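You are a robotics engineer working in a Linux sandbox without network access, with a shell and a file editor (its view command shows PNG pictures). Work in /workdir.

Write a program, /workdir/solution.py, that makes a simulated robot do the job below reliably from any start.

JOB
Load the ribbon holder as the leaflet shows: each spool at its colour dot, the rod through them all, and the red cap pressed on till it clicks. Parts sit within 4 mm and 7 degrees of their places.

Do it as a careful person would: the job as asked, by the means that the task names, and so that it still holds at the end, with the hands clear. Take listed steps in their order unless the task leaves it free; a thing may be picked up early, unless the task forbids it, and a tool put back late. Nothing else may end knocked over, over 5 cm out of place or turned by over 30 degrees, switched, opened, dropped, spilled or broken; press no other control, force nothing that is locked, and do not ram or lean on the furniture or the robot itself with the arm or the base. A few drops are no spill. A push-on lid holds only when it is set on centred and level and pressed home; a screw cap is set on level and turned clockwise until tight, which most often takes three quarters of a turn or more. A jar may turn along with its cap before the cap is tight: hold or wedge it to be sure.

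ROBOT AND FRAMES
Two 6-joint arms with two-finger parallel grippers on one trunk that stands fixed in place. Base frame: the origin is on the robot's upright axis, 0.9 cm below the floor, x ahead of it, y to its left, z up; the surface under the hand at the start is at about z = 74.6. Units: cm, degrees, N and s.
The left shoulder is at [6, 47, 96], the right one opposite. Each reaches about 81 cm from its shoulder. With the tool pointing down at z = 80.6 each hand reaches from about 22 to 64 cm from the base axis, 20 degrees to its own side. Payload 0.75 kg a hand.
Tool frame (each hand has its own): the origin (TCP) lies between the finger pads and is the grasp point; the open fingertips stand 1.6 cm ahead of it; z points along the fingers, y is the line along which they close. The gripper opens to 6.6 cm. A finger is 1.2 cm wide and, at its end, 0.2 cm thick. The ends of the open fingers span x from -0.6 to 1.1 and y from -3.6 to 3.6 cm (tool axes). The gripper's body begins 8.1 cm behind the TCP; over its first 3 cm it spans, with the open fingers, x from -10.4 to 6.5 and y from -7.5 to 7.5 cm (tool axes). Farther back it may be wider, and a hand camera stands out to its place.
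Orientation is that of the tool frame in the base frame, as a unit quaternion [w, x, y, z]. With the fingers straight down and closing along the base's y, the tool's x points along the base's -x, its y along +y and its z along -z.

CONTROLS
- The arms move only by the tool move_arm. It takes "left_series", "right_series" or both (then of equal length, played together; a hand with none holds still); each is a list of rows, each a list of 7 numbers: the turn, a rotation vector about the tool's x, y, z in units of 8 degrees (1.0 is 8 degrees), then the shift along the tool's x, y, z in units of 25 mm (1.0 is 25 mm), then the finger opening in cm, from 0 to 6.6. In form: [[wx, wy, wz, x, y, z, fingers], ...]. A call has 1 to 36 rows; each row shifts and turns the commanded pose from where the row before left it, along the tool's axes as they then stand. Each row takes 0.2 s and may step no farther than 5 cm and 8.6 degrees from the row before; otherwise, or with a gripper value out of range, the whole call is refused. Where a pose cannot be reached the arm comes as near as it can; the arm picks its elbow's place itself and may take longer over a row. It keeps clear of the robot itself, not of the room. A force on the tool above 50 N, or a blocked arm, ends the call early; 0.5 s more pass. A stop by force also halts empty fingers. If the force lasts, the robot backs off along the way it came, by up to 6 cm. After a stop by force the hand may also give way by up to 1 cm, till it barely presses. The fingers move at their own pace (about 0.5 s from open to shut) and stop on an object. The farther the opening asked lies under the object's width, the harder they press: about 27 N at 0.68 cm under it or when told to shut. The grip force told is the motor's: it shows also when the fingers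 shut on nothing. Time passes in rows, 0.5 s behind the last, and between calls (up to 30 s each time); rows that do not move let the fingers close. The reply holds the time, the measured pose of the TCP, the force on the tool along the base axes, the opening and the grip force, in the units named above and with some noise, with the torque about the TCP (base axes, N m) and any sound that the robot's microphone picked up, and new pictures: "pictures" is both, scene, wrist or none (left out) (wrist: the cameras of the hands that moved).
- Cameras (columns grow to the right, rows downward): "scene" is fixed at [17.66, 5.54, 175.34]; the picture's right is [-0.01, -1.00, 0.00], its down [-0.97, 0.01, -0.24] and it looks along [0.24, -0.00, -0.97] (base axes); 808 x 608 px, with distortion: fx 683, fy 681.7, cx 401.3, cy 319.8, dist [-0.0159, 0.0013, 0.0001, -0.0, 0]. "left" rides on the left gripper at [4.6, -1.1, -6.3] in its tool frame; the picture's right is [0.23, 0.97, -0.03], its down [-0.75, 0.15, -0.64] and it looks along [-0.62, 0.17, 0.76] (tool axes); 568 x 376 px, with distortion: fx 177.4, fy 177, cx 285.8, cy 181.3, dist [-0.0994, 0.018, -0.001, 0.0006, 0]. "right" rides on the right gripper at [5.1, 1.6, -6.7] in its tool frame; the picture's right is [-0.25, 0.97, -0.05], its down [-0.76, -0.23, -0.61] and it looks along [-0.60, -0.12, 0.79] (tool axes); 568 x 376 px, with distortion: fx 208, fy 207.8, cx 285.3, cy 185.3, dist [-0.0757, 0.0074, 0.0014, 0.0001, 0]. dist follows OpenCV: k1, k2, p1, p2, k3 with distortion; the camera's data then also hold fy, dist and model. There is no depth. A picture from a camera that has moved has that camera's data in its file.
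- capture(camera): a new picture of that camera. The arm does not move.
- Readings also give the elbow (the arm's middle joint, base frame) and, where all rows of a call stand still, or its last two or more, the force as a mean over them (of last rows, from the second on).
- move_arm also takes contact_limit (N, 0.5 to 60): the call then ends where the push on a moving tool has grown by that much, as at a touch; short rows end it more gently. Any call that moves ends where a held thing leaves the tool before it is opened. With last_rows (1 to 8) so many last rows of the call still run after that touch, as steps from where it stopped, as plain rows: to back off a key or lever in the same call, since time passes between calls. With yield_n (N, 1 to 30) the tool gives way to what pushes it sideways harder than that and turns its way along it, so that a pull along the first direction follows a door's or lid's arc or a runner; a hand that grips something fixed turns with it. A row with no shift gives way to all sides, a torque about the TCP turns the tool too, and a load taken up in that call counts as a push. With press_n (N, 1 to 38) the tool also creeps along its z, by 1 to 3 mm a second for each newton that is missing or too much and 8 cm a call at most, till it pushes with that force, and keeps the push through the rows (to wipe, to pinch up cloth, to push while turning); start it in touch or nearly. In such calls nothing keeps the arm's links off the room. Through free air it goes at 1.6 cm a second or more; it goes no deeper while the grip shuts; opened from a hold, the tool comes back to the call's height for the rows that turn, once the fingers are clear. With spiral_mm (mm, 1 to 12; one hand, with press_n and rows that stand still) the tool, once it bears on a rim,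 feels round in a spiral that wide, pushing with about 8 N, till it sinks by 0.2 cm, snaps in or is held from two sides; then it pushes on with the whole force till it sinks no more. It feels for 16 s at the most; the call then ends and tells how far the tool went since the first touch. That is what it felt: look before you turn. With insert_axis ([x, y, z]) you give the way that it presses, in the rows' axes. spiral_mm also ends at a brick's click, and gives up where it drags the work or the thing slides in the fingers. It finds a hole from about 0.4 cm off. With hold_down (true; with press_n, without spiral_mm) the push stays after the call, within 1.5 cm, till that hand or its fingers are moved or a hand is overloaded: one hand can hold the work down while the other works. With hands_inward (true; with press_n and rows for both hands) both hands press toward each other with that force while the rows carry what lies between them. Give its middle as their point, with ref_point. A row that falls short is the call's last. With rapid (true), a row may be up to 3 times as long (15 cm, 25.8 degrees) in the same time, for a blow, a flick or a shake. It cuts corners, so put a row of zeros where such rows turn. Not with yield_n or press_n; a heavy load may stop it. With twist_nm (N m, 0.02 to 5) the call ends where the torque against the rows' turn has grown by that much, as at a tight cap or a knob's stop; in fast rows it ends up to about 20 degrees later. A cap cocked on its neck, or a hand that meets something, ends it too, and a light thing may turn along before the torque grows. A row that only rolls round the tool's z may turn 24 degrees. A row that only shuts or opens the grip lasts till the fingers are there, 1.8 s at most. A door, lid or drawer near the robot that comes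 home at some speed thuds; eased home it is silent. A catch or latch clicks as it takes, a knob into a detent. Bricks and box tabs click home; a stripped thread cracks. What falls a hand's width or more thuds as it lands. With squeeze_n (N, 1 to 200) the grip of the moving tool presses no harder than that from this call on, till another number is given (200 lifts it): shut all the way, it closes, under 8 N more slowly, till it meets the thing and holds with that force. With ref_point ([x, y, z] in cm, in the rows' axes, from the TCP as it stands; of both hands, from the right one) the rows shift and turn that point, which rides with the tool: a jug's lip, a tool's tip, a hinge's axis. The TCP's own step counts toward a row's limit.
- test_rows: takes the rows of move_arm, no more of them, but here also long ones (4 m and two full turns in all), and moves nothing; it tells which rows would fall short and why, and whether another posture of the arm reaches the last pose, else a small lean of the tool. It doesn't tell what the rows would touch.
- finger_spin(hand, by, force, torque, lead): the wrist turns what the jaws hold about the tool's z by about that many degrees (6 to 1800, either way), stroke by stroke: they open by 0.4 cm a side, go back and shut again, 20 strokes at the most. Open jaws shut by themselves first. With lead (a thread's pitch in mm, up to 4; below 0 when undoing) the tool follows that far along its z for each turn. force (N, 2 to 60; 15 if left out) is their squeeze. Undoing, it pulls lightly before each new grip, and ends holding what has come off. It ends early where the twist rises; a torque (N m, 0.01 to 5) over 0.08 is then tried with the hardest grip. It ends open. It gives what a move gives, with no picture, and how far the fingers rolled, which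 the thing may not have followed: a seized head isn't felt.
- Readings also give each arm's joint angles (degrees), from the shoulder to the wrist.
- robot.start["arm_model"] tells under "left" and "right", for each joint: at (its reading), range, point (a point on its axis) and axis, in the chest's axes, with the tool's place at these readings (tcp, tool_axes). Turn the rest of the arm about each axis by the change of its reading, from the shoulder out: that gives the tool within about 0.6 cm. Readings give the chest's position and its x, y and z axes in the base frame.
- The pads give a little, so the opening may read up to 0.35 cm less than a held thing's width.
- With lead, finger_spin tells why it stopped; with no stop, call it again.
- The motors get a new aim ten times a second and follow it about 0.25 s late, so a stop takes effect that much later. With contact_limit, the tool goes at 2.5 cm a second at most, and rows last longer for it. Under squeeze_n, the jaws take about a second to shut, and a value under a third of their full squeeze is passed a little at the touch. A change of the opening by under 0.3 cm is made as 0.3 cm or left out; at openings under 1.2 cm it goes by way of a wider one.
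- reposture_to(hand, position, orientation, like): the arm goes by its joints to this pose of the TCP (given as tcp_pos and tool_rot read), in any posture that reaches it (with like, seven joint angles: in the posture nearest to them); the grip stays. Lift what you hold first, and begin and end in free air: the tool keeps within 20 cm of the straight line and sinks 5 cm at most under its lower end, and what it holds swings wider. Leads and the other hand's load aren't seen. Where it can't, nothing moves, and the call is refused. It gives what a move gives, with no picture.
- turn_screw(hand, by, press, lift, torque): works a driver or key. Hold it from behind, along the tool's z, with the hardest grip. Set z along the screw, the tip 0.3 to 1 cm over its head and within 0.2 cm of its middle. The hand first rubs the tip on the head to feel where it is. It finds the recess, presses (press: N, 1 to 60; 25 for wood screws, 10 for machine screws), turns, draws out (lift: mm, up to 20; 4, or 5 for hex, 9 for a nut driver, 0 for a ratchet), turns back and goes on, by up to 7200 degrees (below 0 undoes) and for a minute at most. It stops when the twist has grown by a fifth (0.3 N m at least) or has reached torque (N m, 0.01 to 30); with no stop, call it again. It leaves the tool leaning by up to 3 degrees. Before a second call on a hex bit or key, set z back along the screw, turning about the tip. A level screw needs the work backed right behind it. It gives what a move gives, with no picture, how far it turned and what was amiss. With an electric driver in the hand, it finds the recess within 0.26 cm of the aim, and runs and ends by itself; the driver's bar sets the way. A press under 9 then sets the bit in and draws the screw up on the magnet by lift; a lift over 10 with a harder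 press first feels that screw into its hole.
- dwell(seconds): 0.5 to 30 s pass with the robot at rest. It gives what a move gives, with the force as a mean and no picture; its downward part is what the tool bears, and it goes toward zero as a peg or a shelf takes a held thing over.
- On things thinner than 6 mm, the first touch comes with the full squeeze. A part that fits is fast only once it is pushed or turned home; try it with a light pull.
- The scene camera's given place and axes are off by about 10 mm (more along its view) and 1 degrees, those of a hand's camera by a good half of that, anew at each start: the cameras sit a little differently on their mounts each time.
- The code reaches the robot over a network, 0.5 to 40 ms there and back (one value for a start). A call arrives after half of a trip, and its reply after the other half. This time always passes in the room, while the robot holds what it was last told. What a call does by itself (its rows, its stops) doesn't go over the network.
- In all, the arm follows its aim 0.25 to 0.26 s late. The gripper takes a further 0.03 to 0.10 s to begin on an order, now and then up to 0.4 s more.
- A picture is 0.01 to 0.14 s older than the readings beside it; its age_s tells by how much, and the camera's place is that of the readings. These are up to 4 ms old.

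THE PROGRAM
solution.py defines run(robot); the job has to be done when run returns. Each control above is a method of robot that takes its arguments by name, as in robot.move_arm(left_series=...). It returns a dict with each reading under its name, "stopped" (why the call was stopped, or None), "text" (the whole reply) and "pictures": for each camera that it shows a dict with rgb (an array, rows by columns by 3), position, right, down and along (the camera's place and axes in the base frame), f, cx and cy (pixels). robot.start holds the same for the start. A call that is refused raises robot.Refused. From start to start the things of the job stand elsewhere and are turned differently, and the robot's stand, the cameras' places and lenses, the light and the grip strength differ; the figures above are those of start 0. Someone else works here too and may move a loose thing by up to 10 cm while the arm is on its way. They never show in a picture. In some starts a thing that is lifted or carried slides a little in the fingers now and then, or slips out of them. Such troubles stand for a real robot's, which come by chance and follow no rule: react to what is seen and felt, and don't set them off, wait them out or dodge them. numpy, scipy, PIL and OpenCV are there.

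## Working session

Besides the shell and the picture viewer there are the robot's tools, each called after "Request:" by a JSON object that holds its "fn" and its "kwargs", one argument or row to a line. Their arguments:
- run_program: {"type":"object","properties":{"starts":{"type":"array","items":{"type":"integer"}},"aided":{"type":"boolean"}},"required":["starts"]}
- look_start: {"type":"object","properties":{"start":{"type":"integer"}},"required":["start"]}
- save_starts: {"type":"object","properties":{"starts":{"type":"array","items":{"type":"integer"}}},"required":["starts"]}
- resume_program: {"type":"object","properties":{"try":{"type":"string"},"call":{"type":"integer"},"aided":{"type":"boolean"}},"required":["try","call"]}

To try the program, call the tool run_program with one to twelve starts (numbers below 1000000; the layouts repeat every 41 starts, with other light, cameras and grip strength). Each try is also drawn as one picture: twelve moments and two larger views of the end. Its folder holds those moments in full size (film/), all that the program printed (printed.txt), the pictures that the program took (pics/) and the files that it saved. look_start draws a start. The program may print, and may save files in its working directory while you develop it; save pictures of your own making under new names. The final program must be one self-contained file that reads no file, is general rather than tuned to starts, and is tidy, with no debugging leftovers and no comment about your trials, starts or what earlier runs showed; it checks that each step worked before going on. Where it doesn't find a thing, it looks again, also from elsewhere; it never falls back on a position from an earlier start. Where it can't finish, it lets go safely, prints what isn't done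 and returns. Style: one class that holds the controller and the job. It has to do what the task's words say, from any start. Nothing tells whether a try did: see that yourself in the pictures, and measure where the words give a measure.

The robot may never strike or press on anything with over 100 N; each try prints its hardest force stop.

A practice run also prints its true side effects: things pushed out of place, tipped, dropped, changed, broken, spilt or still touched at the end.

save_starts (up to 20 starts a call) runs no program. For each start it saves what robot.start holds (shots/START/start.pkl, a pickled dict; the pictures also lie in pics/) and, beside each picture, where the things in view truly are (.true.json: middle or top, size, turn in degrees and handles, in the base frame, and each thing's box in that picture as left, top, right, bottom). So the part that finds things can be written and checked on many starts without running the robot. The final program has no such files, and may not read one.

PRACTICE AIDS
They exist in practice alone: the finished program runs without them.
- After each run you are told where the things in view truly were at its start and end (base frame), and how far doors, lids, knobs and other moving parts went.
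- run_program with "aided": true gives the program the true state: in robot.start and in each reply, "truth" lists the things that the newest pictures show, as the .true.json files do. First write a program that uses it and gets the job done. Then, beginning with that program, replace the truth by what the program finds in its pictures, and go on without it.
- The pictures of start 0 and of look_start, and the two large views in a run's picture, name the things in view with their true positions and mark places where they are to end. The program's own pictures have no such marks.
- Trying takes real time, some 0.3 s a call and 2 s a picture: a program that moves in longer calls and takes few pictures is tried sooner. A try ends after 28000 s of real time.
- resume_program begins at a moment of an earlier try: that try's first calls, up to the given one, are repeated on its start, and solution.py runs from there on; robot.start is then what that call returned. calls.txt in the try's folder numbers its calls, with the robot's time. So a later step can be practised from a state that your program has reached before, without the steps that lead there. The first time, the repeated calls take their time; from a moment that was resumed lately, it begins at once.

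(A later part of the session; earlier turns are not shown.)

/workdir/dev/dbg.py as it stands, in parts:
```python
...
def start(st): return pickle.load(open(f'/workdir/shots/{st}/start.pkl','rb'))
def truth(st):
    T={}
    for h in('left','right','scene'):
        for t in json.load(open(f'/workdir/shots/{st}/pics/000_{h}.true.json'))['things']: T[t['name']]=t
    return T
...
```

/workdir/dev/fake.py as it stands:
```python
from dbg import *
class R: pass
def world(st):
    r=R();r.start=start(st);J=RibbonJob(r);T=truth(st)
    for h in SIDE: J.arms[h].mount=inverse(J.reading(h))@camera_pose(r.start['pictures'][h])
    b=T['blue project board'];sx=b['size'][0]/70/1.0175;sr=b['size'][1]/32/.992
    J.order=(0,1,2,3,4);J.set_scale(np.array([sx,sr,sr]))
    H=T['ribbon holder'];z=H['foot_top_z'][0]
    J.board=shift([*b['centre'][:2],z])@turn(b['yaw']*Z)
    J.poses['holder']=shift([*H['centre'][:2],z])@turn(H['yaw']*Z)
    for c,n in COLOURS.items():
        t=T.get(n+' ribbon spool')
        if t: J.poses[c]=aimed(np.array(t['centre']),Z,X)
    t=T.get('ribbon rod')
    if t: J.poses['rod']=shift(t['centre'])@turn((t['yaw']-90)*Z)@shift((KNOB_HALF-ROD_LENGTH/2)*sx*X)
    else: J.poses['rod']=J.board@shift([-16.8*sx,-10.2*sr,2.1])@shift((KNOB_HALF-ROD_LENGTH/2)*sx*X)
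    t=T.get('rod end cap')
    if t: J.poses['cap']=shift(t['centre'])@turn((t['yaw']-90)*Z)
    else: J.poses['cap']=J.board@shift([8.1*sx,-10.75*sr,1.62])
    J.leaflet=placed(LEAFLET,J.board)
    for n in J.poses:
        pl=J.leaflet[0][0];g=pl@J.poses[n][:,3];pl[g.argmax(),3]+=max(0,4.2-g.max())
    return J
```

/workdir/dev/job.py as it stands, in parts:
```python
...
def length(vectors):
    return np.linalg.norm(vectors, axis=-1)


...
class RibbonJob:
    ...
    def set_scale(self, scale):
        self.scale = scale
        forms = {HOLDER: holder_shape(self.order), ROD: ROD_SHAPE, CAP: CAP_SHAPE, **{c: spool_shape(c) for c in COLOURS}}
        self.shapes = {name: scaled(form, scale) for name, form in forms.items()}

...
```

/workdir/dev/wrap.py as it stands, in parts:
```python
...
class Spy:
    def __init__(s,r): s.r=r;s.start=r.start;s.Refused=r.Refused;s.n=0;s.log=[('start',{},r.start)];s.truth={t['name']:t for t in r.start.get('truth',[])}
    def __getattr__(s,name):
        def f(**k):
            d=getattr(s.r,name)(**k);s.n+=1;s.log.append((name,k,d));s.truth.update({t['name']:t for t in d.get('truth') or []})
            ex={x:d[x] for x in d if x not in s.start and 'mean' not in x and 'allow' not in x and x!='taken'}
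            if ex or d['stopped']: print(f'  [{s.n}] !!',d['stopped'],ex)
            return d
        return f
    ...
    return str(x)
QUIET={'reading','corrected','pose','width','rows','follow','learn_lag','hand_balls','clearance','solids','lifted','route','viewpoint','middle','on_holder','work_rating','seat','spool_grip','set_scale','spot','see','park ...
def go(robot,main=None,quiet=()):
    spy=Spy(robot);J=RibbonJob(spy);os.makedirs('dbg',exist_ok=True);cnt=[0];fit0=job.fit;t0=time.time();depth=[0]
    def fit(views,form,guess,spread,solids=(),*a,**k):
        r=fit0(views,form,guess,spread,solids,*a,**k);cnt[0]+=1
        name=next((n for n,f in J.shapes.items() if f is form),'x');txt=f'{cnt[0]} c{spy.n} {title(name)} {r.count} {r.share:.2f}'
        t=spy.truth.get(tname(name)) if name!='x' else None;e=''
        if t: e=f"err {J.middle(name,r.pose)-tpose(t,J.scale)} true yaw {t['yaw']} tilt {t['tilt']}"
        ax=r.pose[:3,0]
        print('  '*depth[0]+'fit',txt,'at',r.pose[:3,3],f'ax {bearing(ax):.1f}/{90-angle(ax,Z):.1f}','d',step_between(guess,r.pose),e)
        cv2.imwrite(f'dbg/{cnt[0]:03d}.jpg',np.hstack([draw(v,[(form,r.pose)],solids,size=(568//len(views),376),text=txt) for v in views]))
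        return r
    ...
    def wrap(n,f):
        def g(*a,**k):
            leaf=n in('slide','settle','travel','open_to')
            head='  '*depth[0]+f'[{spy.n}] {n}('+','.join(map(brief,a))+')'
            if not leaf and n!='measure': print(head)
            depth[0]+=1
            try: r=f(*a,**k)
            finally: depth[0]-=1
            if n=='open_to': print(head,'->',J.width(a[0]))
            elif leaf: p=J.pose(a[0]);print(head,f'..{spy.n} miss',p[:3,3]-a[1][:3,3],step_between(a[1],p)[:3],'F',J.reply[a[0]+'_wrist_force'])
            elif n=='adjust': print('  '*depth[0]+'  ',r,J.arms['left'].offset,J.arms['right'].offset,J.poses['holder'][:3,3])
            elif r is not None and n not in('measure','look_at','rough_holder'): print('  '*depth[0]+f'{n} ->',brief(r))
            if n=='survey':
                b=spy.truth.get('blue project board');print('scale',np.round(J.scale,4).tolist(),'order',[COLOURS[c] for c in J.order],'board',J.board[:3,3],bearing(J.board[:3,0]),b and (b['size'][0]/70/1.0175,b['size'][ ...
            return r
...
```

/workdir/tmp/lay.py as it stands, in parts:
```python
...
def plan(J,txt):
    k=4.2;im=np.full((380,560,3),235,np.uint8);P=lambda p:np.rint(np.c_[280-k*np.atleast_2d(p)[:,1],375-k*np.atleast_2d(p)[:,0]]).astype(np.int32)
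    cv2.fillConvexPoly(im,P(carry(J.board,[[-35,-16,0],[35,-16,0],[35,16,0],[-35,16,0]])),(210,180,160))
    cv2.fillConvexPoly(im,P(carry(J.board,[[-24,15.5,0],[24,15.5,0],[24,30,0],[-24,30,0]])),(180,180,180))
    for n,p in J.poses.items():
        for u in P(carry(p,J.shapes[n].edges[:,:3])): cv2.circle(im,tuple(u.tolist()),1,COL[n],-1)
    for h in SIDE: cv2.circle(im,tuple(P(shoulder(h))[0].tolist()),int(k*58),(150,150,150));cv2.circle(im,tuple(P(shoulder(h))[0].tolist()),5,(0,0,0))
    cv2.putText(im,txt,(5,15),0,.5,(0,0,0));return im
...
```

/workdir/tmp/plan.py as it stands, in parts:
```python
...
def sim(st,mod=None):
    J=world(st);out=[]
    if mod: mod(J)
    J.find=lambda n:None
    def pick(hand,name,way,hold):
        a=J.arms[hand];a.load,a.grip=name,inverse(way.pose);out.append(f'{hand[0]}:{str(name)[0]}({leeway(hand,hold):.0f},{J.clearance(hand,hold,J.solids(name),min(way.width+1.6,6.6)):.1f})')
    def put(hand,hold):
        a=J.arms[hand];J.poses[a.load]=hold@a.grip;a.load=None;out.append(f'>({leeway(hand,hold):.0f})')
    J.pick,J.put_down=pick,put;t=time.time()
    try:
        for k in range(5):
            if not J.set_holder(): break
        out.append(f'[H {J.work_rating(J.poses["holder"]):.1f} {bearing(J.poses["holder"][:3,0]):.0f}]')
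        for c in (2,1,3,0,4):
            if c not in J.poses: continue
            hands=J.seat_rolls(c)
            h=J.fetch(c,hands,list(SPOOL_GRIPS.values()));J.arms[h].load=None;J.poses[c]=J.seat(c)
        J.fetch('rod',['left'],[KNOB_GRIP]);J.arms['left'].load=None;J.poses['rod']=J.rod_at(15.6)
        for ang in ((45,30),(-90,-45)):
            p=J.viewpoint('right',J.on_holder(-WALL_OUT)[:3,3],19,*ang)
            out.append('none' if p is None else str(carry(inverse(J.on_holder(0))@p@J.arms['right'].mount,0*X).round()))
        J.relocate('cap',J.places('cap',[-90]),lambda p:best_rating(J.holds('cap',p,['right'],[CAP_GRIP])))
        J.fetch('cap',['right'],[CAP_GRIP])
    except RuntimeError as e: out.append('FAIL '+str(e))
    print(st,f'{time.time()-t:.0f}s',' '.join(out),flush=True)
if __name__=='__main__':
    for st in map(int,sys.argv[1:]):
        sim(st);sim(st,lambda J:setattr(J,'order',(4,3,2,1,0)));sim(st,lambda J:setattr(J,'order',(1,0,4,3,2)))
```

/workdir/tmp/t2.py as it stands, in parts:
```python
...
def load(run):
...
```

```bash
cd /workdir && python - <<'EOF'
p='dev/wrap.py';s=open(p).read()
s=s.replace("'free_places','holder_grips'}","'holds','in_way','places','screens','dots_shown','rod_at','rod_depth','seat_rolls','overview','confirm','rough_holder'}\nSAVE={'insert_rod','fit_cap','press_cap','set_holder','seat_spool'}")
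s=s.replace("def go(robot,main=None,quiet=()):","def go(robot,main=None,quiet=(),state=None):")
s=s.replace("    def fit(views","    keys=[k for k in J.__dict__ if k not in('robot','reply')]\n    if state: J.__dict__.update(pickle.load(open(state,'rb')));J.set_scale(J.scale)\n    def fit(views")
s=s.replace("spy=Spy(robot);J=","spy=Spy(robot);spy.start.setdefault('pictures',{});J=")
s=s.replace("            leaf=n in","            if n in SAVE: pickle.dump({k:J.__dict__[k] for k in keys},open(f'state_{spy.n}.pkl','wb'))\n            leaf=n in")
s=s.replace("            finally: depth[0]-=1","            except RuntimeError as e:\n                if not hasattr(e,'told'): e.told=1;print('RAISED',e,'in',n)\n                raise\n            finally: depth[0]-=1")
s=s.replace("s.truth.update({t['name']:t for t in d.get('truth') or []})","s.note(d)")
s=s.replace("    def __getattr__","""    def note(s,d):
        for t in d.get('truth') or []:
            o=s.truth.get(t['name']);s.truth[t['name']]=t
            if o and (length(np.subtract(o['centre'],t['centre']))>.35 or abs(o['tilt']-t['tilt'])>3): print(f'      ~[{s.n}]',t['name'],o['centre'],'->',t['centre'],'yaw',t['yaw'],'tilt',t['tilt'])
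    def __getattr__""")
open(p,'w').write(s)
EOF
tail -5 runs/006_start13/calls.txt; tail -1 runs/006_start13/printed.txt
```

```text
163 372.0 s move_arm
164 375.7 s move_arm
165 377.4 s move_arm
166 378.2 s move_arm
167 383.4 s move_arm
calls 167 real 332 cpu 24 sim 383.4
```

Request:
{"fn": "run_program", "kwargs": {
  "starts": [13,0,7,14,27,19],
  "aided": true
}}

```text
start 13: the program ran to its end; ended at 644 s after 283 calls; force stops 0; side effects: none; picture: runs/007_start13/film.png
truly, at the start (base frame, cm): ribbon holder middle [46.8, -1.4, 83.4], turned -84.0 degrees; red ribbon spool middle [41.8, -26.3, 81.5], turned 17.0 degrees; black ribbon spool middle [52.1, 26.4, 81.5], turned 141.0 degrees; green ribbon spool middle [55.7, 7.4, 81.5], turned 151.0 degrees; yellow ribbon spool middle [51.4, -30.9, 81.5], turned 74.0 degrees; blue ribbon spool middle [58.1, -8.5, 81.5], turned 30.0 degrees; ribbon rod middle [34.6, 16.7, 82.5], turned -179.0 degrees; rod end cap middle [34.7, -7.9, 82.1], turned 1.0 degrees; blue project board middle [45.0, 0.4, 81.2], turned -89.0 degrees; leaflet middle [72.1, 2.6, 93.2], turned -87.0 degrees
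truly, at the end (base frame, cm): ribbon holder middle [46.9, -1.7, 83.4], turned -84.0 degrees; red ribbon spool middle [46.4, 3.1, 84.3], turned 6.0 degrees; black ribbon spool middle [46.7, 0.6, 84.3], turned 6.0 degrees; green ribbon spool middle [46.9, -1.7, 84.3], turned 6.0 degrees; yellow ribbon spool middle [47.1, -4.1, 84.4], turned 6.0 degrees; blue ribbon spool middle [47.4, -6.6, 84.3], turned -174.0 degrees; ribbon rod middle [46.9, -1.2, 84.4], turned 6.0 degrees; rod end cap middle [34.7, -7.9, 82.1], turned 1.0 degrees
-> [46.2, 4.8, 84.5] yaw 5.0 tilt 90
    [264] slide(left,[45.87 12.49 84.74],0.35) ..265 miss [ 0.05 -0.   -0.  ] [0.33 0.01 0.05] F [-7.7, 4.8, 2.4]
      ~[266] ribbon rod [46.2, 4.8, 84.5] -> [46.2, 3.4, 84.5] yaw 4.0 tilt 90
    [265] slide(left,[45.99 11.15 84.74],0.35) ..266 miss [0.03 0.01 0.  ] [-0.05  0.09  0.03] F [-6.8, 5.4, 2.6]
      ~[267] ribbon rod [46.2, 3.4, 84.5] -> [46.4, 2.1, 84.4] yaw 6.0 tilt 90
    [266] slide(left,[46.11  9.8  84.74],0.35) ..267 miss [ 0.   -0.   -0.01] [-0.01 -0.11 -0.27] F [-7.0, 6.3, 2.3]
      ~[268] ribbon rod [46.4, 2.1, 84.4] -> [46.4, 0.8, 84.4] yaw 6.0 tilt 90
    [267] slide(left,[46.24  8.46 84.75],0.35) ..268 miss [-0.02  0.06  0.05] [-0.22 -0.1  -0.05] F [-7.4, 5.9, 0.8]
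      ~[269] ribbon rod [46.4, 0.8, 84.4] -> [46.6, -0.4, 84.4] yaw 5.0 tilt 90
    [268] slide(left,[46.36  7.12 84.75],0.35) ..269 miss [-0.05  0.14  0.01] [-0.15 -0.08 -0.18] F [-7.8, 6.0, 0.9]
      ~[270] ribbon rod [46.6, -0.4, 84.4] -> [46.9, -1.3, 84.4] yaw 6.0 tilt 90
    [269] slide(left,[46.48  5.77 84.75],0.35) ..270 miss [ 0.18  0.61 -0.03] [-0.39 -0.31 -0.12] F [-10.1, 11.6, 4.3]
    [272] slide(left,[46.43  6.35 84.75]) ..273 miss [ 0.1   0.12 -0.05] [ 0.93  0.8  -0.13] F [9.9, -8.1, -3.9]
    [273] release(left)
      [273] open_to(left,3.52,0.31) -> 3.52
      [274] slide(left,[46.3   7.56 89.33]) ..275 miss [-0.57 -0.06 -0.34] [-0.18  0.12  0.28] F [3.8, -3.4, -4.2]
    [275] release(right)
      [275] open_to(right,4.54,0.31) -> 4.54
      [276] slide(right,[ 48.33 -11.56  88.74]) ..277 miss [-0.28 -0.15 -0.31] [ 0.83 -1.04 -0.29] F [0.1, 1.1, -5.2]
  [277] find(holder)
    [277] look_at(right,[47.47 -1.92 82.81],20)
      [277] travel(right,[48.98 -7.27 94.43]) ..279 miss [-0.14 -0.29 -0.32] [ 0.15 -1.67 -0.25] F [-6.9, -4.9, -0.9]
      fit 119 c280 holder 80 0.94 at [47.56 -2.14 80.63] ax -84.8/-0.0 d [ 0.11  0.07  0.03  0.22  0.07 -0.03] err [ 0.66 -0.44  0.15] true yaw -84.0 tilt 0
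  find -> .
  [280] find(cap)
    [280] look_at(right,[69.82 -2.64 82.81],20)
      [280] travel(right,[65.56 -8.59 93.41]) ..281 miss [ 0.15 -0.01  0.01] [-0.26  0.41  0.45] F [-15.3, -9.9, -0.8]
      fit 120 c282 cap 0 0.00 at [69.82 -2.64 82.95] ax -158.2/59.4 d [ 0. -0.  0.  0.  0. -0.] err [35.12  5.26  0.85] true yaw 1.0 tilt 90
      fit 121 c282 cap 44 0.69 at [67.14 -8.45 81.01] ax 179.7/59.2 d [ 0.    0.77 -0.14 -1.11 -0.05 -0.48] err [32.44 -0.55 -1.09] true yaw 1.0 tilt 90
  find -> .
calls 283 real 503 cpu 25 sim 643.9

start 0: the program ran to its end; ended at 145 s after 53 calls; force stops 0; side effects: none; picture: runs/007_start0/film.png
truly, at the start (base frame, cm): ribbon holder middle [44.4, -7.3, 78.1], turned 96.0 degrees; red ribbon spool middle [48.5, 13.0, 76.2], turned -33.0 degrees; green ribbon spool middle [51.3, 31.9, 76.2], turned -140.0 degrees; blue ribbon spool middle [49.4, -28.1, 76.2], turned -121.0 degrees; yellow ribbon spool middle [60.9, -23.0, 76.2], turned -37.0 degrees; black ribbon spool middle [35.4, -29.8, 76.2], turned 111.0 degrees; ribbon rod middle [36.1, 15.0, 77.2], turned 4.0 degrees; rod end cap middle [37.3, -9.5, 76.8], turned 4.0 degrees; blue project board middle [47.0, -0.8, 75.9], turned -86.0 degrees
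truly, at the end (base frame, cm): ribbon holder middle [43.5, -1.7, 78.1], turned -90.0 degrees; red ribbon spool middle [48.5, 13.0, 76.2], turned -33.0 degrees; green ribbon spool middle [51.3, 31.9, 76.2], turned -140.0 degrees; blue ribbon spool middle [49.4, -28.1, 76.2], turned -121.0 degrees; yellow ribbon spool middle [60.9, -23.0, 76.2], turned -37.0 degrees; black ribbon spool middle [35.4, -29.8, 76.2], turned 111.0 degrees; ribbon rod middle [36.1, 15.0, 77.2], turned 4.0 degrees; rod end cap middle [37.3, -9.5, 76.8], turned 4.0 degrees; blue project board middle [47.0, -0.8, 75.9], turned -86.0 degrees; leaflet middle [76.0, -1.2, 87.9], turned -84.0 degrees
en_to(right,3.04,0.40) -> 4.23
      [50] put_down(right,[44.38 -0.09 78.27])
      ~[51] ribbon holder [44.3, -7.3, 78.1] -> [43.7, -7.6, 80.2] yaw 96.0 tilt 2
        [50] slide(right,[44.9  -8.66 81.2 ]) ..51 miss [-0.6  -0.48 -1.11] [ 1.61 -0.49 -0.68] F [1.3, 1.0, -8.0]
      ~[52] ribbon holder [43.7, -7.6, 80.2] -> [43.5, -1.7, 79.0] yaw -90.0 tilt 1
      ~[53] ribbon holder [43.5, -1.7, 79.0] -> [43.5, -1.7, 78.1] yaw -90.0 tilt 0
  [53] !! stopped in row 1 (right hand): the held thing left the tool; the commanded pose is now the measured one {'stopped in row 1 (right hand)': 'the held thing left the tool; the commanded pose is now the measured one'}
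RAISED a move was stopped (stopped in row 1 (right hand): the held thing left the tool; the commanded pose is now the measured one) in travel
Traceback (most recent call last):
  File "/workdir/dev/wrap.py", line 66, in go
    try: (main or (lambda J:J.run()))(J)
         ~~~~~~~~~~~~~~~~~~~~~~~~~~~~^^^
  File "/workdir/dev/wrap.py", line 66, in <lambda>
    try: (main or (lambda J:J.run()))(J)
                            ~~~~~^^
  File "/workdir/dev/wrap.py", line 51, in g
    try: r=f(*a,**k)
           ~^^^^^^^^
  File "/workdir/dev/job.py", line 1154, in run
    if not self.set_holder():
           ~~~~~~~~~~~~~~~^^
  File "/workdir/dev/wrap.py", line 51, in g
    try: r=f(*a,**k)
           ~^^^^^^^^
  File "/workdir/dev/job.py", line 1048, in set_holder
    self.relocate(HOLDER, [goal], lambda pose: np.inf)
    ~~~~~~~~~~~~~^^^^^^^^^^^^^^^^^^^^^^^^^^^^^^^^^^^^^
  File "/workdir/dev/wrap.py", line 51, in g
    try: r=f(*a,**k)
           ~^^^^^^^^
  File "/workdir/dev/job.py", line 1005, in relocate
    self.put_down(hand, end)
    ~~~~~~~~~~~~~^^^^^^^^^^^
  File "/workdir/dev/wrap.py", line 51, in g
    try: r=f(*a,**k)
           ~^^^^^^^^
  File "/workdir/dev/job.py", line 968, in put_down
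    self.travel(hand, shift(2 * Z) @ hold)
    ~~~~~~~~~~~^^^^^^^^^^^^^^^^^^^^^^^^^^^
  File "/workdir/dev/wrap.py", line 51, in g
    try: r=f(*a,**k)
           ~^^^^^^^^
  File "/workdir/dev/job.py", line 677, in travel
    self.follow({hand: self.route(hand, goal)})
    ~~~~~~~~~~~^^^^^^^^^^^^^^^^^^^^^^^^^^^^^^^^
  File "/workdir/dev/job.py", line 609, in follow
    raise RuntimeError(f'a move was stopped ({self.reply["stopped"]})')
RuntimeError: a move was stopped (stopped in row 1 (right hand): the held thing left the tool; the commanded pose is now the measured one)
calls 53 real 114 cpu 16 sim 145.2

start 7: the program ran to its end; ended at 653 s after 280 calls; force stops 1, the hardest at 50 N; side effects: none; picture: runs/007_start7/film.png
truly, at the start (base frame, cm): ribbon holder middle [43.1, -3.5, 81.1], turned 135.0 degrees; red ribbon spool middle [46.7, 28.2, 79.3], turned -12.0 degrees; black ribbon spool middle [49.1, 21.9, 79.3], turned 25.0 degrees; blue ribbon spool middle [34.9, -23.8, 79.3], turned 65.0 degrees; green ribbon spool middle [54.0, -22.6, 79.3], turned -65.0 degrees; yellow ribbon spool middle [44.7, -29.5, 79.3], turned -67.0 degrees; ribbon rod middle [33.9, 14.0, 80.3], turned -174.0 degrees; rod end cap middle [36.2, -12.2, 79.8], turned 6.0 degrees; blue project board middle [45.9, -2.5, 78.9], turned -84.0 degrees; leaflet middle [71.4, 0.3, 90.9], turned -84.0 degrees
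truly, at the end (base frame, cm): ribbon holder middle [42.8, -2.9, 81.1], turned -90.0 degrees; red ribbon spool middle [42.8, 2.2, 82.1], turned 0.0 degrees; black ribbon spool middle [42.8, -0.3, 82.1], turned -180.0 degrees; blue ribbon spool middle [42.8, -2.9, 82.1], turned 0.0 degrees; green ribbon spool middle [42.8, -5.5, 82.1], turned -180.0 degrees; yellow ribbon spool middle [42.8, -7.9, 82.1], turned -180.0 degrees; ribbon rod middle [42.8, -2.4, 82.1], turned 0.0 degrees; rod end cap middle [36.2, -12.2, 79.8], turned 6.0 degrees
!! None {'stops so far': '1, the hardest at 50 N'}
    [265] slide(left,[43.02  7.02 82.51],0.35) ..266 miss [ 0.01  0.59 -0.12] [-0.34  0.39 -0.48] F [-7.6, 6.9, 1.9]
      ~[267] ribbon rod [42.9, -1.6, 82.3] -> [43.0, -2.8, 82.2] yaw 3.0 tilt 91
  [267] !! None {'stops so far': '1, the hardest at 50 N'}
    [266] slide(left,[43.03  5.57 82.52],0.35) ..267 miss [ 0.07  0.83 -0.03] [ 0.01 -0.67 -0.04] F [-9.1, 9.0, 0.9]
  [268] !! None {'stops so far': '1, the hardest at 50 N'}
  [269] !! None {'stops so far': '1, the hardest at 50 N'}
      ~[270] ribbon rod [43.0, -2.8, 82.2] -> [42.7, -2.4, 82.3] yaw 0.0 tilt 90
  [270] !! None {'stops so far': '1, the hardest at 50 N'}
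    [269] slide(left,[43.02  6.4  82.51]) ..270 miss [-0.14  0.36 -0.09] [0.28 0.89 0.32] F [10.3, -8.2, -6.0]
    [270] release(left)
  [271] !! None {'stops so far': '1, the hardest at 50 N'}
      [270] open_to(left,3.56,0.31) -> 3.56
  [272] !! None {'stops so far': '1, the hardest at 50 N'}
      [271] slide(left,[43.04  7.51 87.17]) ..272 miss [-0.49  0.33  0.08] [-0.52  0.54  0.37] F [1.0, -0.9, -4.5]
    [272] release(right)
  [273] !! None {'stops so far': '1, the hardest at 50 N'}
      [272] open_to(right,4.60,0.31) -> 4.6
  [274] !! None {'stops so far': '1, the hardest at 50 N'}
      [273] slide(right,[ 43.4  -12.85  86.24]) ..274 miss [-0.11 -0.15 -0.18] [ 0.94 -0.47 -0.18] F [1.4, 1.3, -4.1]
  [274] find(holder)
    [274] look_at(right,[43.26 -2.68 80.16],20)
  [275] !! None {'stops so far': '1, the hardest at 50 N'}
  [276] !! None {'stops so far': '1, the hardest at 50 N'}
      [274] travel(right,[44.78 -7.06 91.93]) ..276 miss [ 0.07 -0.23 -0.43] [ 0.74 -0.91 -0.33] F [-7.8, -6.9, -0.3]
  [277] !! None {'stops so far': '1, the hardest at 50 N'}
      fit 122 c277 holder 119 0.76 at [43.05 -2.52 78.05] ax -89.8/0.1 d [ 0.04  0.1  -0.47 -0.16 -0.21 -0.03] err [ 0.25  0.38 -0.08] true yaw -90.0 tilt 0
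  find -> .
  [277] find(cap)
    [277] look_at(right,[ 36.51 -11.81  80.16],20)
  [278] !! None {'stops so far': '1, the hardest at 50 N'}
      [277] travel(right,[ 38.03 -16.19  91.93]) ..278 miss [0.   0.13 0.08] [-0.57  0.89  0.23] F [7.5, 5.1, -1.9]
  [279] !! None {'stops so far': '1, the hardest at 50 N'}
      fit 123 c279 cap 54 0.84 at [ 36.47 -11.61  79.19] ax -174.0/16.8 d [-0.   11.5   1.52 -0.11 -0.19 -0.27] err [ 0.27  0.59 -0.61] true yaw 6.0 tilt 90
  find -> .
  [280] !! None {'stops so far': '1, the hardest at 50 N'}
calls 280 real 530 cpu 27 sim 652.9

start 14: the program ran to its end; ended at 771 s after 373 calls; force stops 0; side effects: none; picture: runs/007_start14/film.png
truly, at the start (base frame, cm): ribbon holder middle [48.9, -10.4, 80.5], turned -97.0 degrees; red ribbon spool middle [61.6, 11.6, 78.5], turned -2.0 degrees; black ribbon spool middle [56.4, 21.3, 78.5], turned -1.0 degrees; blue ribbon spool middle [59.8, -40.1, 78.5], turned -1.0 degrees; green ribbon spool middle [50.5, -28.8, 78.5], turned -90.0 degrees; yellow ribbon spool middle [62.9, -31.7, 78.5], turned 125.0 degrees; ribbon rod middle [38.4, 10.0, 79.6], turned -177.0 degrees; rod end cap middle [39.2, -15.5, 79.1], turned 3.0 degrees; blue project board middle [49.8, -6.6, 78.2], turned -87.0 degrees; leaflet middle [77.4, -5.1, 90.1], turned -87.0 degrees
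truly, at the end (base frame, cm): ribbon holder middle [45.4, -1.6, 80.5], turned -83.0 degrees; red ribbon spool middle [44.8, 3.4, 81.5], turned -173.0 degrees; black ribbon spool middle [45.1, 1.1, 81.6], turned -173.0 degrees; blue ribbon spool middle [45.1, -1.2, 81.8], turned -169.0 degrees; green ribbon spool middle [44.9, -3.8, 82.4], turned -140.0 degrees; yellow ribbon spool middle [46.0, -6.6, 81.5], turned 7.0 degrees; ribbon rod middle [44.6, 4.8, 81.6], turned -163.0 degrees; rod end cap middle [39.2, -15.5, 79.1], turned 3.0 degrees
yellow ribbon spool [46.3, -6.6, 81.5] -> [46.3, -7.0, 81.6] yaw -1.0 tilt 91
      ~[360] ribbon rod [46.1, 5.6, 81.7] -> [46.2, 4.8, 82.0] yaw -176.0 tilt 88
    [359] slide(left,[45.69 12.51 82.22],0.35) ..360 miss [ 0.24  1.28 -0.09] [ 0.17 -0.69 -0.73] F [-7.8, 10.1, 2.0]
      ~[363] ribbon holder [46.3, -2.0, 80.7] -> [45.4, -1.6, 80.6] yaw -83.0 tilt 0
      ~[363] red ribbon spool [46.3, 3.0, 81.8] -> [44.9, 3.3, 81.6] yaw -174.0 tilt 90
      ~[363] black ribbon spool [46.3, 0.5, 81.7] -> [45.1, 1.0, 81.6] yaw -173.0 tilt 93
      ~[363] blue ribbon spool [46.3, -2.0, 81.7] -> [45.2, -1.3, 81.8] yaw -170.0 tilt 82
      ~[363] green ribbon spool [46.5, -4.9, 82.9] -> [44.7, -3.9, 82.5] yaw -135.0 tilt 73
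      ~[363] yellow ribbon spool [46.3, -7.0, 81.6] -> [46.0, -6.6, 81.6] yaw 6.0 tilt 90
      ~[363] ribbon rod [46.2, 4.8, 82.0] -> [44.7, 4.6, 81.8] yaw -179.0 tilt 89
    [362] slide(left,[45.69 13.79 82.23]) ..363 miss [-1.1  -0.2  -0.17] [-1.23  0.86  0.5 ] F [9.7, -7.4, -7.8]
    [363] release(left)
      ~[364] ribbon rod [44.7, 4.6, 81.8] -> [44.6, 4.8, 81.6] yaw -163.0 tilt 83
      [363] open_to(left,3.63,0.31) -> 3.64
      [364] slide(left,[45.69 14.83 86.94]) ..365 miss [-0.88  0.12  0.12] [-1.13  0.94  0.95] F [-0.2, -0.1, -5.5]
    [365] release(right)
      [365] open_to(right,4.60,0.31) -> 4.59
      [366] slide(right,[ 46.03 -11.54  85.75]) ..367 miss [-0.34 -0.09 -0.49] [ 1.28 -0.94 -0.55] F [7.3, 6.0, -3.9]
  [367] find(holder)
    [367] look_at(right,[46.03 -1.51 79.76],20)
      [367] travel(right,[43.51 -8.04 90.66]) ..369 miss [-0.1   0.03 -0.24] [ 0.24 -0.81 -0.76] F [8.0, 6.9, -3.3]
      fit 154 c370 holder 104 0.68 at [45.39 -1.43 77.46] ax -84.1/-0.1 d [ 0.09 -0.1   6.01 -0.08 -0.64 -0.1 ] err [-0.01  0.17  0.04] true yaw -83.0 tilt 0
  find -> .
  [370] find(cap)
    [370] look_at(right,[76.3  -9.68 79.76],20)
      [370] travel(right,[ 71.14 -16.76  89.31]) ..371 miss [ 0.01  0.35 -0.03] [0.95 0.42 0.47] F [-6.0, -0.2, 2.4]
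      fit 155 c372 cap 0 0.00 at [76.3  -9.68 79.53] ax -176.5/59.5 d [ 0. -0.  0. -0. -0.  0.] err [37.1   5.82  0.43] true yaw 3.0 tilt 90
      fit 156 c372 cap 16 0.25 at [73.16  6.17 79.29] ax -58.8/56.2 d [-0.    3.79  0.66  0.06  0.16  0.16] err [33.96 21.67  0.19] true yaw 3.0 tilt 90
      fit 157 c372 cap 38 0.60 at [ 71.69 -15.18  77.59] ax -153.6/57.2 d [-0.    2.77 -1.95 -1.33 -0.25 -0.82] err [32.49  0.32 -1.51] true yaw 3.0 tilt 90
  find -> .
calls 373 real 676 cpu 31 sim 770.8

start 27: the program ran to its end; ended at 829 s after 353 calls; force stops 0; side effects: none; picture: runs/007_start27/film.png
truly, at the start (base frame, cm): ribbon holder middle [45.7, 1.8, 78.9], turned -91.0 degrees; red ribbon spool middle [35.6, -23.0, 77.1], turned 27.0 degrees; blue ribbon spool middle [30.7, -18.5, 77.1], turned 16.0 degrees; yellow ribbon spool middle [45.3, -15.6, 77.1], turned 55.0 degrees; black ribbon spool middle [54.5, 22.9, 77.1], turned 90.0 degrees; green ribbon spool middle [50.4, 40.5, 77.1], turned -62.0 degrees; ribbon rod middle [36.1, 25.4, 78.1], turned -5.0 degrees; rod end cap middle [33.3, 0.3, 77.6], turned -5.0 degrees; blue project board middle [44.3, 7.5, 76.8], turned -95.0 degrees
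truly, at the end (base frame, cm): ribbon holder middle [44.9, 2.6, 78.9], turned -94.0 degrees; red ribbon spool middle [45.2, 7.5, 79.8], turned -4.0 degrees; blue ribbon spool middle [45.1, 5.0, 79.8], turned -4.0 degrees; yellow ribbon spool middle [44.9, 2.5, 79.8], turned 176.0 degrees; black ribbon spool middle [44.7, 0.1, 79.8], turned 176.0 degrees; green ribbon spool middle [44.6, -2.4, 79.8], turned -4.0 degrees; ribbon rod middle [44.9, 2.8, 79.8], turned -4.0 degrees; rod end cap middle [33.3, 0.3, 77.6], turned -5.0 degrees
 3.0 tilt 91
    [337] slide(left,[46.48 12.76 80.09],0.35) ..338 miss [ 0.1   0.39 -0.07] [-0.11 -0.13  0.27] F [-8.3, 5.1, 2.1]
      ~[339] ribbon rod [45.5, 5.0, 79.9] -> [45.5, 3.9, 80.0] yaw 0.0 tilt 91
    [338] slide(left,[46.38 11.36 80.1 ],0.35) ..339 miss [ 0.07  0.69 -0.14] [ 0.19  0.02 -0.32] F [-8.9, 6.9, 1.2]
      ~[340] ribbon rod [45.5, 3.9, 80.0] -> [45.4, 2.5, 80.0] yaw 1.0 tilt 91
    [339] slide(left,[46.28  9.97 80.1 ],0.35) ..340 miss [ 0.16  0.74 -0.02] [-0.36 -0.41 -0.34] F [-10.1, 8.0, 0.9]
      ~[343] ribbon holder [45.4, 2.3, 78.9] -> [44.9, 2.6, 78.9] yaw -94.0 tilt 0
      ~[343] red ribbon spool [45.7, 7.2, 79.9] -> [45.2, 7.4, 79.8] yaw -4.0 tilt 90
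      ~[343] blue ribbon spool [45.6, 4.7, 79.9] -> [45.1, 5.0, 79.8] yaw -3.0 tilt 90
      ~[343] yellow ribbon spool [45.4, 2.3, 79.9] -> [44.9, 2.5, 79.8] yaw 176.0 tilt 90
      ~[343] black ribbon spool [45.3, -0.2, 79.9] -> [44.7, 0.1, 79.8] yaw 177.0 tilt 90
      ~[343] green ribbon spool [45.1, -2.6, 79.8] -> [44.6, -2.4, 79.8] yaw -4.0 tilt 90
      ~[343] ribbon rod [45.4, 2.5, 80.0] -> [44.9, 2.8, 80.0] yaw -3.0 tilt 90
    [342] slide(left,[46.34 10.72 80.1 ]) ..343 miss [-0.42  0.25 -0.18] [-0.81  0.59 -0.3 ] F [10.6, -7.0, -7.5]
    [343] release(left)
      [343] open_to(left,3.48,0.31) -> 3.46
      [344] slide(left,[46.41 11.85 84.75]) ..345 miss [-0.36  0.38  0.28] [-0.29  0.86  0.36] F [9.2, -5.5, -3.6]
    [345] release(right)
      [345] open_to(right,4.62,0.31) -> 4.63
      [346] slide(right,[45.31 -7.97 84.3 ]) ..347 miss [-0.22 -0.11 -0.16] [ 0.53 -0.49 -0.83] F [8.4, 8.1, -5.0]
  [347] find(holder)
    [347] look_at(left,[46.01  1.9  78.43],20)
      [347] travel(left,[46.75  6.83 90.3 ]) ..349 miss [-0.44  0.53  0.16] [-0.65  0.24  0.34] F [-9.5, 8.1, -0.7]
      fit 145 c350 holder 113 0.63 at [45.37  2.14 76.15] ax -94.4/0.4 d [-0.05 -0.03 -0.35 -0.2  -0.65 -0.06] err [ 0.47 -0.46  0.12] true yaw -94.0 tilt 0
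  find -> .
  [350] find(cap)
    [350] look_at(left,[33.1   0.41 78.43],20)
      [350] travel(left,[33.84  5.34 90.3 ]) ..351 miss [ 0.36 -0.27  0.29] [ 0.29  0.92 -0.24] F [7.3, -7.3, -2.0]
      fit 146 c352 cap 33 0.52 at [33.86 -0.32 76.18] ax 61.9/26.5 d [-0.    0.71  0.22 -0.5  -1.01 -0.37] err [ 0.56 -0.62 -1.42] true yaw -5.0 tilt 90
      fit 147 c352 cap 42 0.66 at [33.7  -0.26 76.7 ] ax -92.3/22.6 d [-0.    7.4  -2.14 -0.35  0.08 -1.11] err [ 0.4  -0.56 -0.9 ] true yaw -5.0 tilt 90
  find -> .
calls 353 real 646 cpu 35 sim 828.8

start 19: the program ran to its end; ended at 700 s after 305 calls; force stops 0; side effects: none; picture: runs/007_start19/film.png
truly, at the start (base frame, cm): ribbon holder middle [44.7, -15.4, 78.3], turned 64.0 degrees; red ribbon spool middle [57.6, 17.0, 76.5], turned 133.0 degrees; green ribbon spool middle [57.2, -4.3, 76.5], turned -90.0 degrees; yellow ribbon spool middle [50.3, -31.4, 76.5], turned 44.0 degrees; black ribbon spool middle [28.1, -28.9, 76.4], turned 178.0 degrees; blue ribbon spool middle [46.2, -38.4, 76.5], turned 25.0 degrees; ribbon rod middle [38.0, 6.2, 77.5], turned 174.0 degrees; rod end cap middle [35.1, -18.4, 77.0], turned 174.0 degrees; blue project board middle [46.0, -11.4, 76.2], turned -96.0 degrees; leaflet middle [73.8, -17.5, 88.2], turned -97.0 degrees
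truly, at the end (base frame, cm): ribbon holder middle [44.5, -2.9, 78.3], turned -89.0 degrees; red ribbon spool middle [44.5, 1.9, 79.3], turned 1.0 degrees; green ribbon spool middle [44.5, -0.5, 79.3], turned -179.0 degrees; yellow ribbon spool middle [44.5, -2.8, 79.3], turned 1.0 degrees; black ribbon spool middle [44.6, -5.2, 79.3], turned 1.0 degrees; blue ribbon spool middle [44.6, -7.7, 79.3], turned 1.0 degrees; ribbon rod middle [44.5, -2.3, 79.3], turned 1.0 degrees; rod end cap middle [35.1, -18.4, 77.0], turned 174.0 degrees; blue project board middle [46.0, -11.4, 76.2], turned -96.0 degrees
 [-8.1, 6.1, 1.8]
      ~[288] ribbon rod [44.2, 3.8, 79.4] -> [44.1, 2.5, 79.3] yaw -1.0 tilt 90
    [287] slide(left,[43.86 10.81 79.88],0.35) ..288 miss [ 0.    0.12 -0.08] [-0.37 -0.06 -0.1 ] F [-7.1, 6.0, 2.9]
      ~[289] ribbon rod [44.1, 2.5, 79.3] -> [44.1, 1.0, 79.4] yaw -1.0 tilt 90
    [288] slide(left,[43.89  9.45 79.88],0.35) ..289 miss [-0.04  0.05 -0.01] [-0.2   0.06 -0.13] F [-8.0, 6.7, 1.9]
      ~[290] ribbon rod [44.1, 1.0, 79.4] -> [44.0, -0.2, 79.4] yaw -2.0 tilt 90
    [289] slide(left,[43.91  8.08 79.89],0.35) ..290 miss [-0.06  0.18 -0.01] [-0.38  0.1   0.16] F [-8.5, 7.6, 2.6]
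      ~[291] ribbon rod [44.0, -0.2, 79.4] -> [44.1, -1.6, 79.4] yaw 1.0 tilt 90
    [290] slide(left,[43.94  6.71 79.89],0.35) ..291 miss [-0.11  0.14  0.01] [-0.01 -0.42 -0.24] F [-8.0, 6.9, 3.1]
      ~[292] red ribbon spool [44.1, 2.2, 79.3] -> [44.4, 2.0, 79.3] yaw 0.0 tilt 90
      ~[292] green ribbon spool [44.2, -0.2, 79.3] -> [44.4, -0.5, 79.3] yaw -180.0 tilt 90
      ~[292] blue ribbon spool [44.2, -7.4, 79.3] -> [44.5, -7.6, 79.3] yaw 0.0 tilt 90
      ~[292] ribbon rod [44.1, -1.6, 79.4] -> [44.5, -2.5, 79.3] yaw -1.0 tilt 90
    [291] slide(left,[43.96  5.35 79.89],0.35) ..292 miss [ 0.34  0.61 -0.04] [-0.16 -0.19 -0.03] F [-11.3, 13.2, 4.8]
    [294] slide(left,[43.95  5.95 79.89]) ..295 miss [ 0.22  0.18 -0.05] [ 1.13  0.87 -0.31] F [9.9, -7.4, -4.9]
    [295] release(left)
      [295] open_to(left,3.50,0.31) -> 3.46
      [296] slide(left,[43.96  7.06 84.56]) ..297 miss [-0.32  0.07 -0.15] [0.16 0.55 0.34] F [8.1, -6.8, -4.2]
    [297] release(right)
      [297] open_to(right,4.64,0.31) -> 4.62
      [298] slide(right,[ 44.27 -11.95  83.87]) ..299 miss [-0.31 -0.08 -0.33] [ 0.85 -0.55 -0.45] F [7.8, 5.6, -4.5]
  [299] find(holder)
    [299] look_at(right,[44.08 -2.18 77.84],20)
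      [299] travel(right,[44.83 -5.78 89.83]) ..301 miss [-0.32 -0.09 -0.51] [ 0.67 -1.17 -0.42] F [-9.6, -7.5, -0.3]
      fit 121 c302 holder 114 0.95 at [44.43 -2.44 75.84] ax -88.9/0.2 d [ 0.16 -0.09  0.07  0.26  0.35  0.01] err [-0.07  0.46  0.41] true yaw -89.0 tilt 0
  find -> .
  [302] find(cap)
    [302] look_at(right,[ 35.37 -18.03  77.84],20)
      [302] travel(right,[ 36.12 -21.63  89.83]) ..303 miss [0.3  0.26 0.5 ] [-1.23  1.35  0.42] F [7.0, 5.1, -1.6]
      fit 122 c304 cap 41 0.64 at [ 35.08 -17.88  76.57] ax 84.9/5.7 d [ 0.   -2.95 -4.72  0.13  0.29 -0.35] err [-0.02  0.52 -0.43] true yaw 174.0 tilt 90
  find -> .
calls 305 real 596 cpu 28 sim 700.5
```

```bash
cd /workdir; for s in 13 7 14 27 19; do echo "== $s"; grep -n "RAISED\|^scale" runs/007_start$s/printed.txt | cut -c1-260; done; n=$(grep -n "stopped in" runs/007_start7/printed.txt | head -1 | cut -d: -f1); sed -n "$((n-14)),$((n+14))p" runs/007_start7/printed.txt | grep -v "!! None" | cut -c1-200
```

```text
== 13
119:scale [0.9616, 0.9787, 0.9787] order ['red', 'black', 'green', 'yellow', 'blue'] board [46.62 -0.12 80.81] -89.29557037353516 (0.97016497016497, 0.9860131048387097, [45.0, 0.4, 81.2], -89.0, [79.9, 82.5])
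311:RAISED the holder is not where it was in seat_spool
368:RAISED the holder is not where it was in seat_spool
400:RAISED the red spool is not where it was in pick
== 7
127:scale [1.0325, 0.9958, 0.9958] order ['red', 'black', 'blue', 'green', 'yellow'] board [44.71 -2.47 78.16] -83.96231842041016 (1.0375570375570375, 0.9986139112903226, [45.9, -2.5, 78.9], -84.0, [77.6, 80.3])
342:RAISED a move was stopped (stopped in row 3 (left hand): the force on the tool passed its limit at 50 N (the readings are from after the stop); the commanded pose is now the measured one) in seat_spool
== 14
124:scale [1.0082, 1.0321, 1.0321] order ['red', 'black', 'blue', 'green', 'yellow'] board [49.66 -8.63 77.76] -87.56334686279297 (1.0066690066690065, 1.030115927419355, [49.8, -6.6, 78.2], -87.0, [76.9, 79.6])
286:RAISED the green spool is not where it was in pick
363:RAISED the green spool does not go into its slot in seat_spool
445:RAISED the green spool does not go into its slot in seat_spool
531:RAISED the holder is not where it was in seat_spool
585:RAISED the holder is not where it was in seat_spool
635:RAISED the holder is not where it was in seat_spool
== 27
120:scale [0.9952, 0.9616, 0.9616] order ['red', 'blue', 'yellow', 'black', 'green'] board [43.72  7.16 76.43] -95.15557861328125 (0.9954369954369954, 0.9608114919354839, [44.3, 7.5, 76.8], -95.0, [75.5, 78.0])
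213:RAISED the blue spool is not where it was in pick
351:RAISED the holder is not where it was in seat_spool
413:RAISED the red spool is nowhere to be seen in find
459:RAISED the red spool is nowhere to be seen in find
539:RAISED the green spool does not go into its slot in seat_spool
== 19
121:scale [0.9741, 0.96, 0.96] order ['red', 'green', 'yellow', 'black', 'blue'] board [ 45.77 -11.29  75.84] -95.19442749023439 (0.9799929799929799, 0.9639616935483871, [46.0, -11.4, 76.2], -96.0, [74.9, 77.5])
280:RAISED the green spool does not go into its slot in seat_spool
      fit 86 c147 red spool 58 0.87 at [43.32  2.75 87.5 ] ax -88.9/-0.2 d [-0.    0.02 -0.01 -0.01  0.01  0.01] err [ 0.22  0.35 -0.2 ] true yaw 1.0 tilt 90
    gauge -> .
      fit 87 c147 holder 98 0.88 at [43.19 -2.55 78.07] ax -89.2/-0.1 d [ 0.04  0.1   0.11 -0.03 -0.04  0.02] err [ 0.19  0.35 -0.06] true yaw -89.0 tilt 0
      ~[148] red ribbon spool [43.1, 2.4, 87.7] -> [42.9, 1.8, 87.2] yaw 0.0 tilt 91
      ~[149] red ribbon spool [42.9, 1.8, 87.2] -> [43.0, 2.1, 87.0] yaw 0.0 tilt 91
    [147] settle(left,[43.14  3.3  87.11],[0. 0. 1.],0.05) ..150 miss [ 0.01 -0.16  0.19] [0.2  0.16 0.09] F [1.7, 0.4, 3.8]
      ~[151] red ribbon spool [43.0, 1.9, 87.2] -> [43.3, 1.5, 87.3] yaw -1.0 tilt 94
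      ~[151] black ribbon spool [43.0, -0.3, 82.1] -> [43.0, -0.5, 82.1] yaw -178.0 tilt 86
    [150] slide(left,[43.13  3.3  83.91],0.40) ..151 miss [ 0.33 -0.56  3.32] [0.49 3.05 0.65] F [-7.2, 10.2, 25.4]
    [151] gauge(left,0.20)
      fit 88 c152 red spool 65 0.98 at [43.53  1.87 87.02] ax -89.1/2.9 d [-0.   -0.02 -0.01 -0.01 -0.    0.  ] err [ 0.23  0.37 -0.18] true yaw -1.0 tilt 94
    gauge -> .
      fit 89 c152 holder 109 0.95 at [43.27 -2.55 78.04] ax -89.1/-0.2 d [ 0.    0.15  0.05 -0.01  0.08 -0.03] err [ 0.27  0.35 -0.09] true yaw -89.0 tilt 0
      ~[153] red ribbon spool [43.3, 1.5, 87.2] -> [43.8, 1.5, 87.3] yaw -1.0 tilt 94
  [153] !! stopped in row 3 (left hand): the force on the tool passed its limit at 50 N (the readings are from after the stop); the commanded pose is now the measured one {'stops so far': '1, the hard
RAISED a move was stopped (stopped in row 3 (left hand): the force on the tool passed its limit at 50 N (the readings are from after the stop); the commanded pose is now the measured one) in seat_spoo
TROUBLE a move was stopped (stopped in row 3 (left hand): the force on the tool passed its limit at 50 N (the readings are from after the stop); the commanded pose is now the measured one)
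  [153] release(left)
      ~[154] red ribbon spool [43.8, 1.5, 87.3] -> [48.6, 6.5, 80.8] yaw 5.0 tilt 90
    [153] open_to(left,6.60,0.31) -> 6.6
    [154] slide(left,[43.9   4.33 91.62]) ..155 miss [-0.55  0.71 -3.52] [-1.09 -3.67 -0.63] F [8.7, -6.7, -3.9]
  [155] release(right)
    [155] open_to(right,6.60,0.31) -> 6.6
    [156] slide(right,[ 32. -42. 108.]) ..157 miss [ 0.19 -0.1  -0.45] [-0.92  0.17 -0.18] F [-5.0, -1.4, -5.0]
  [157] find(holder)
```

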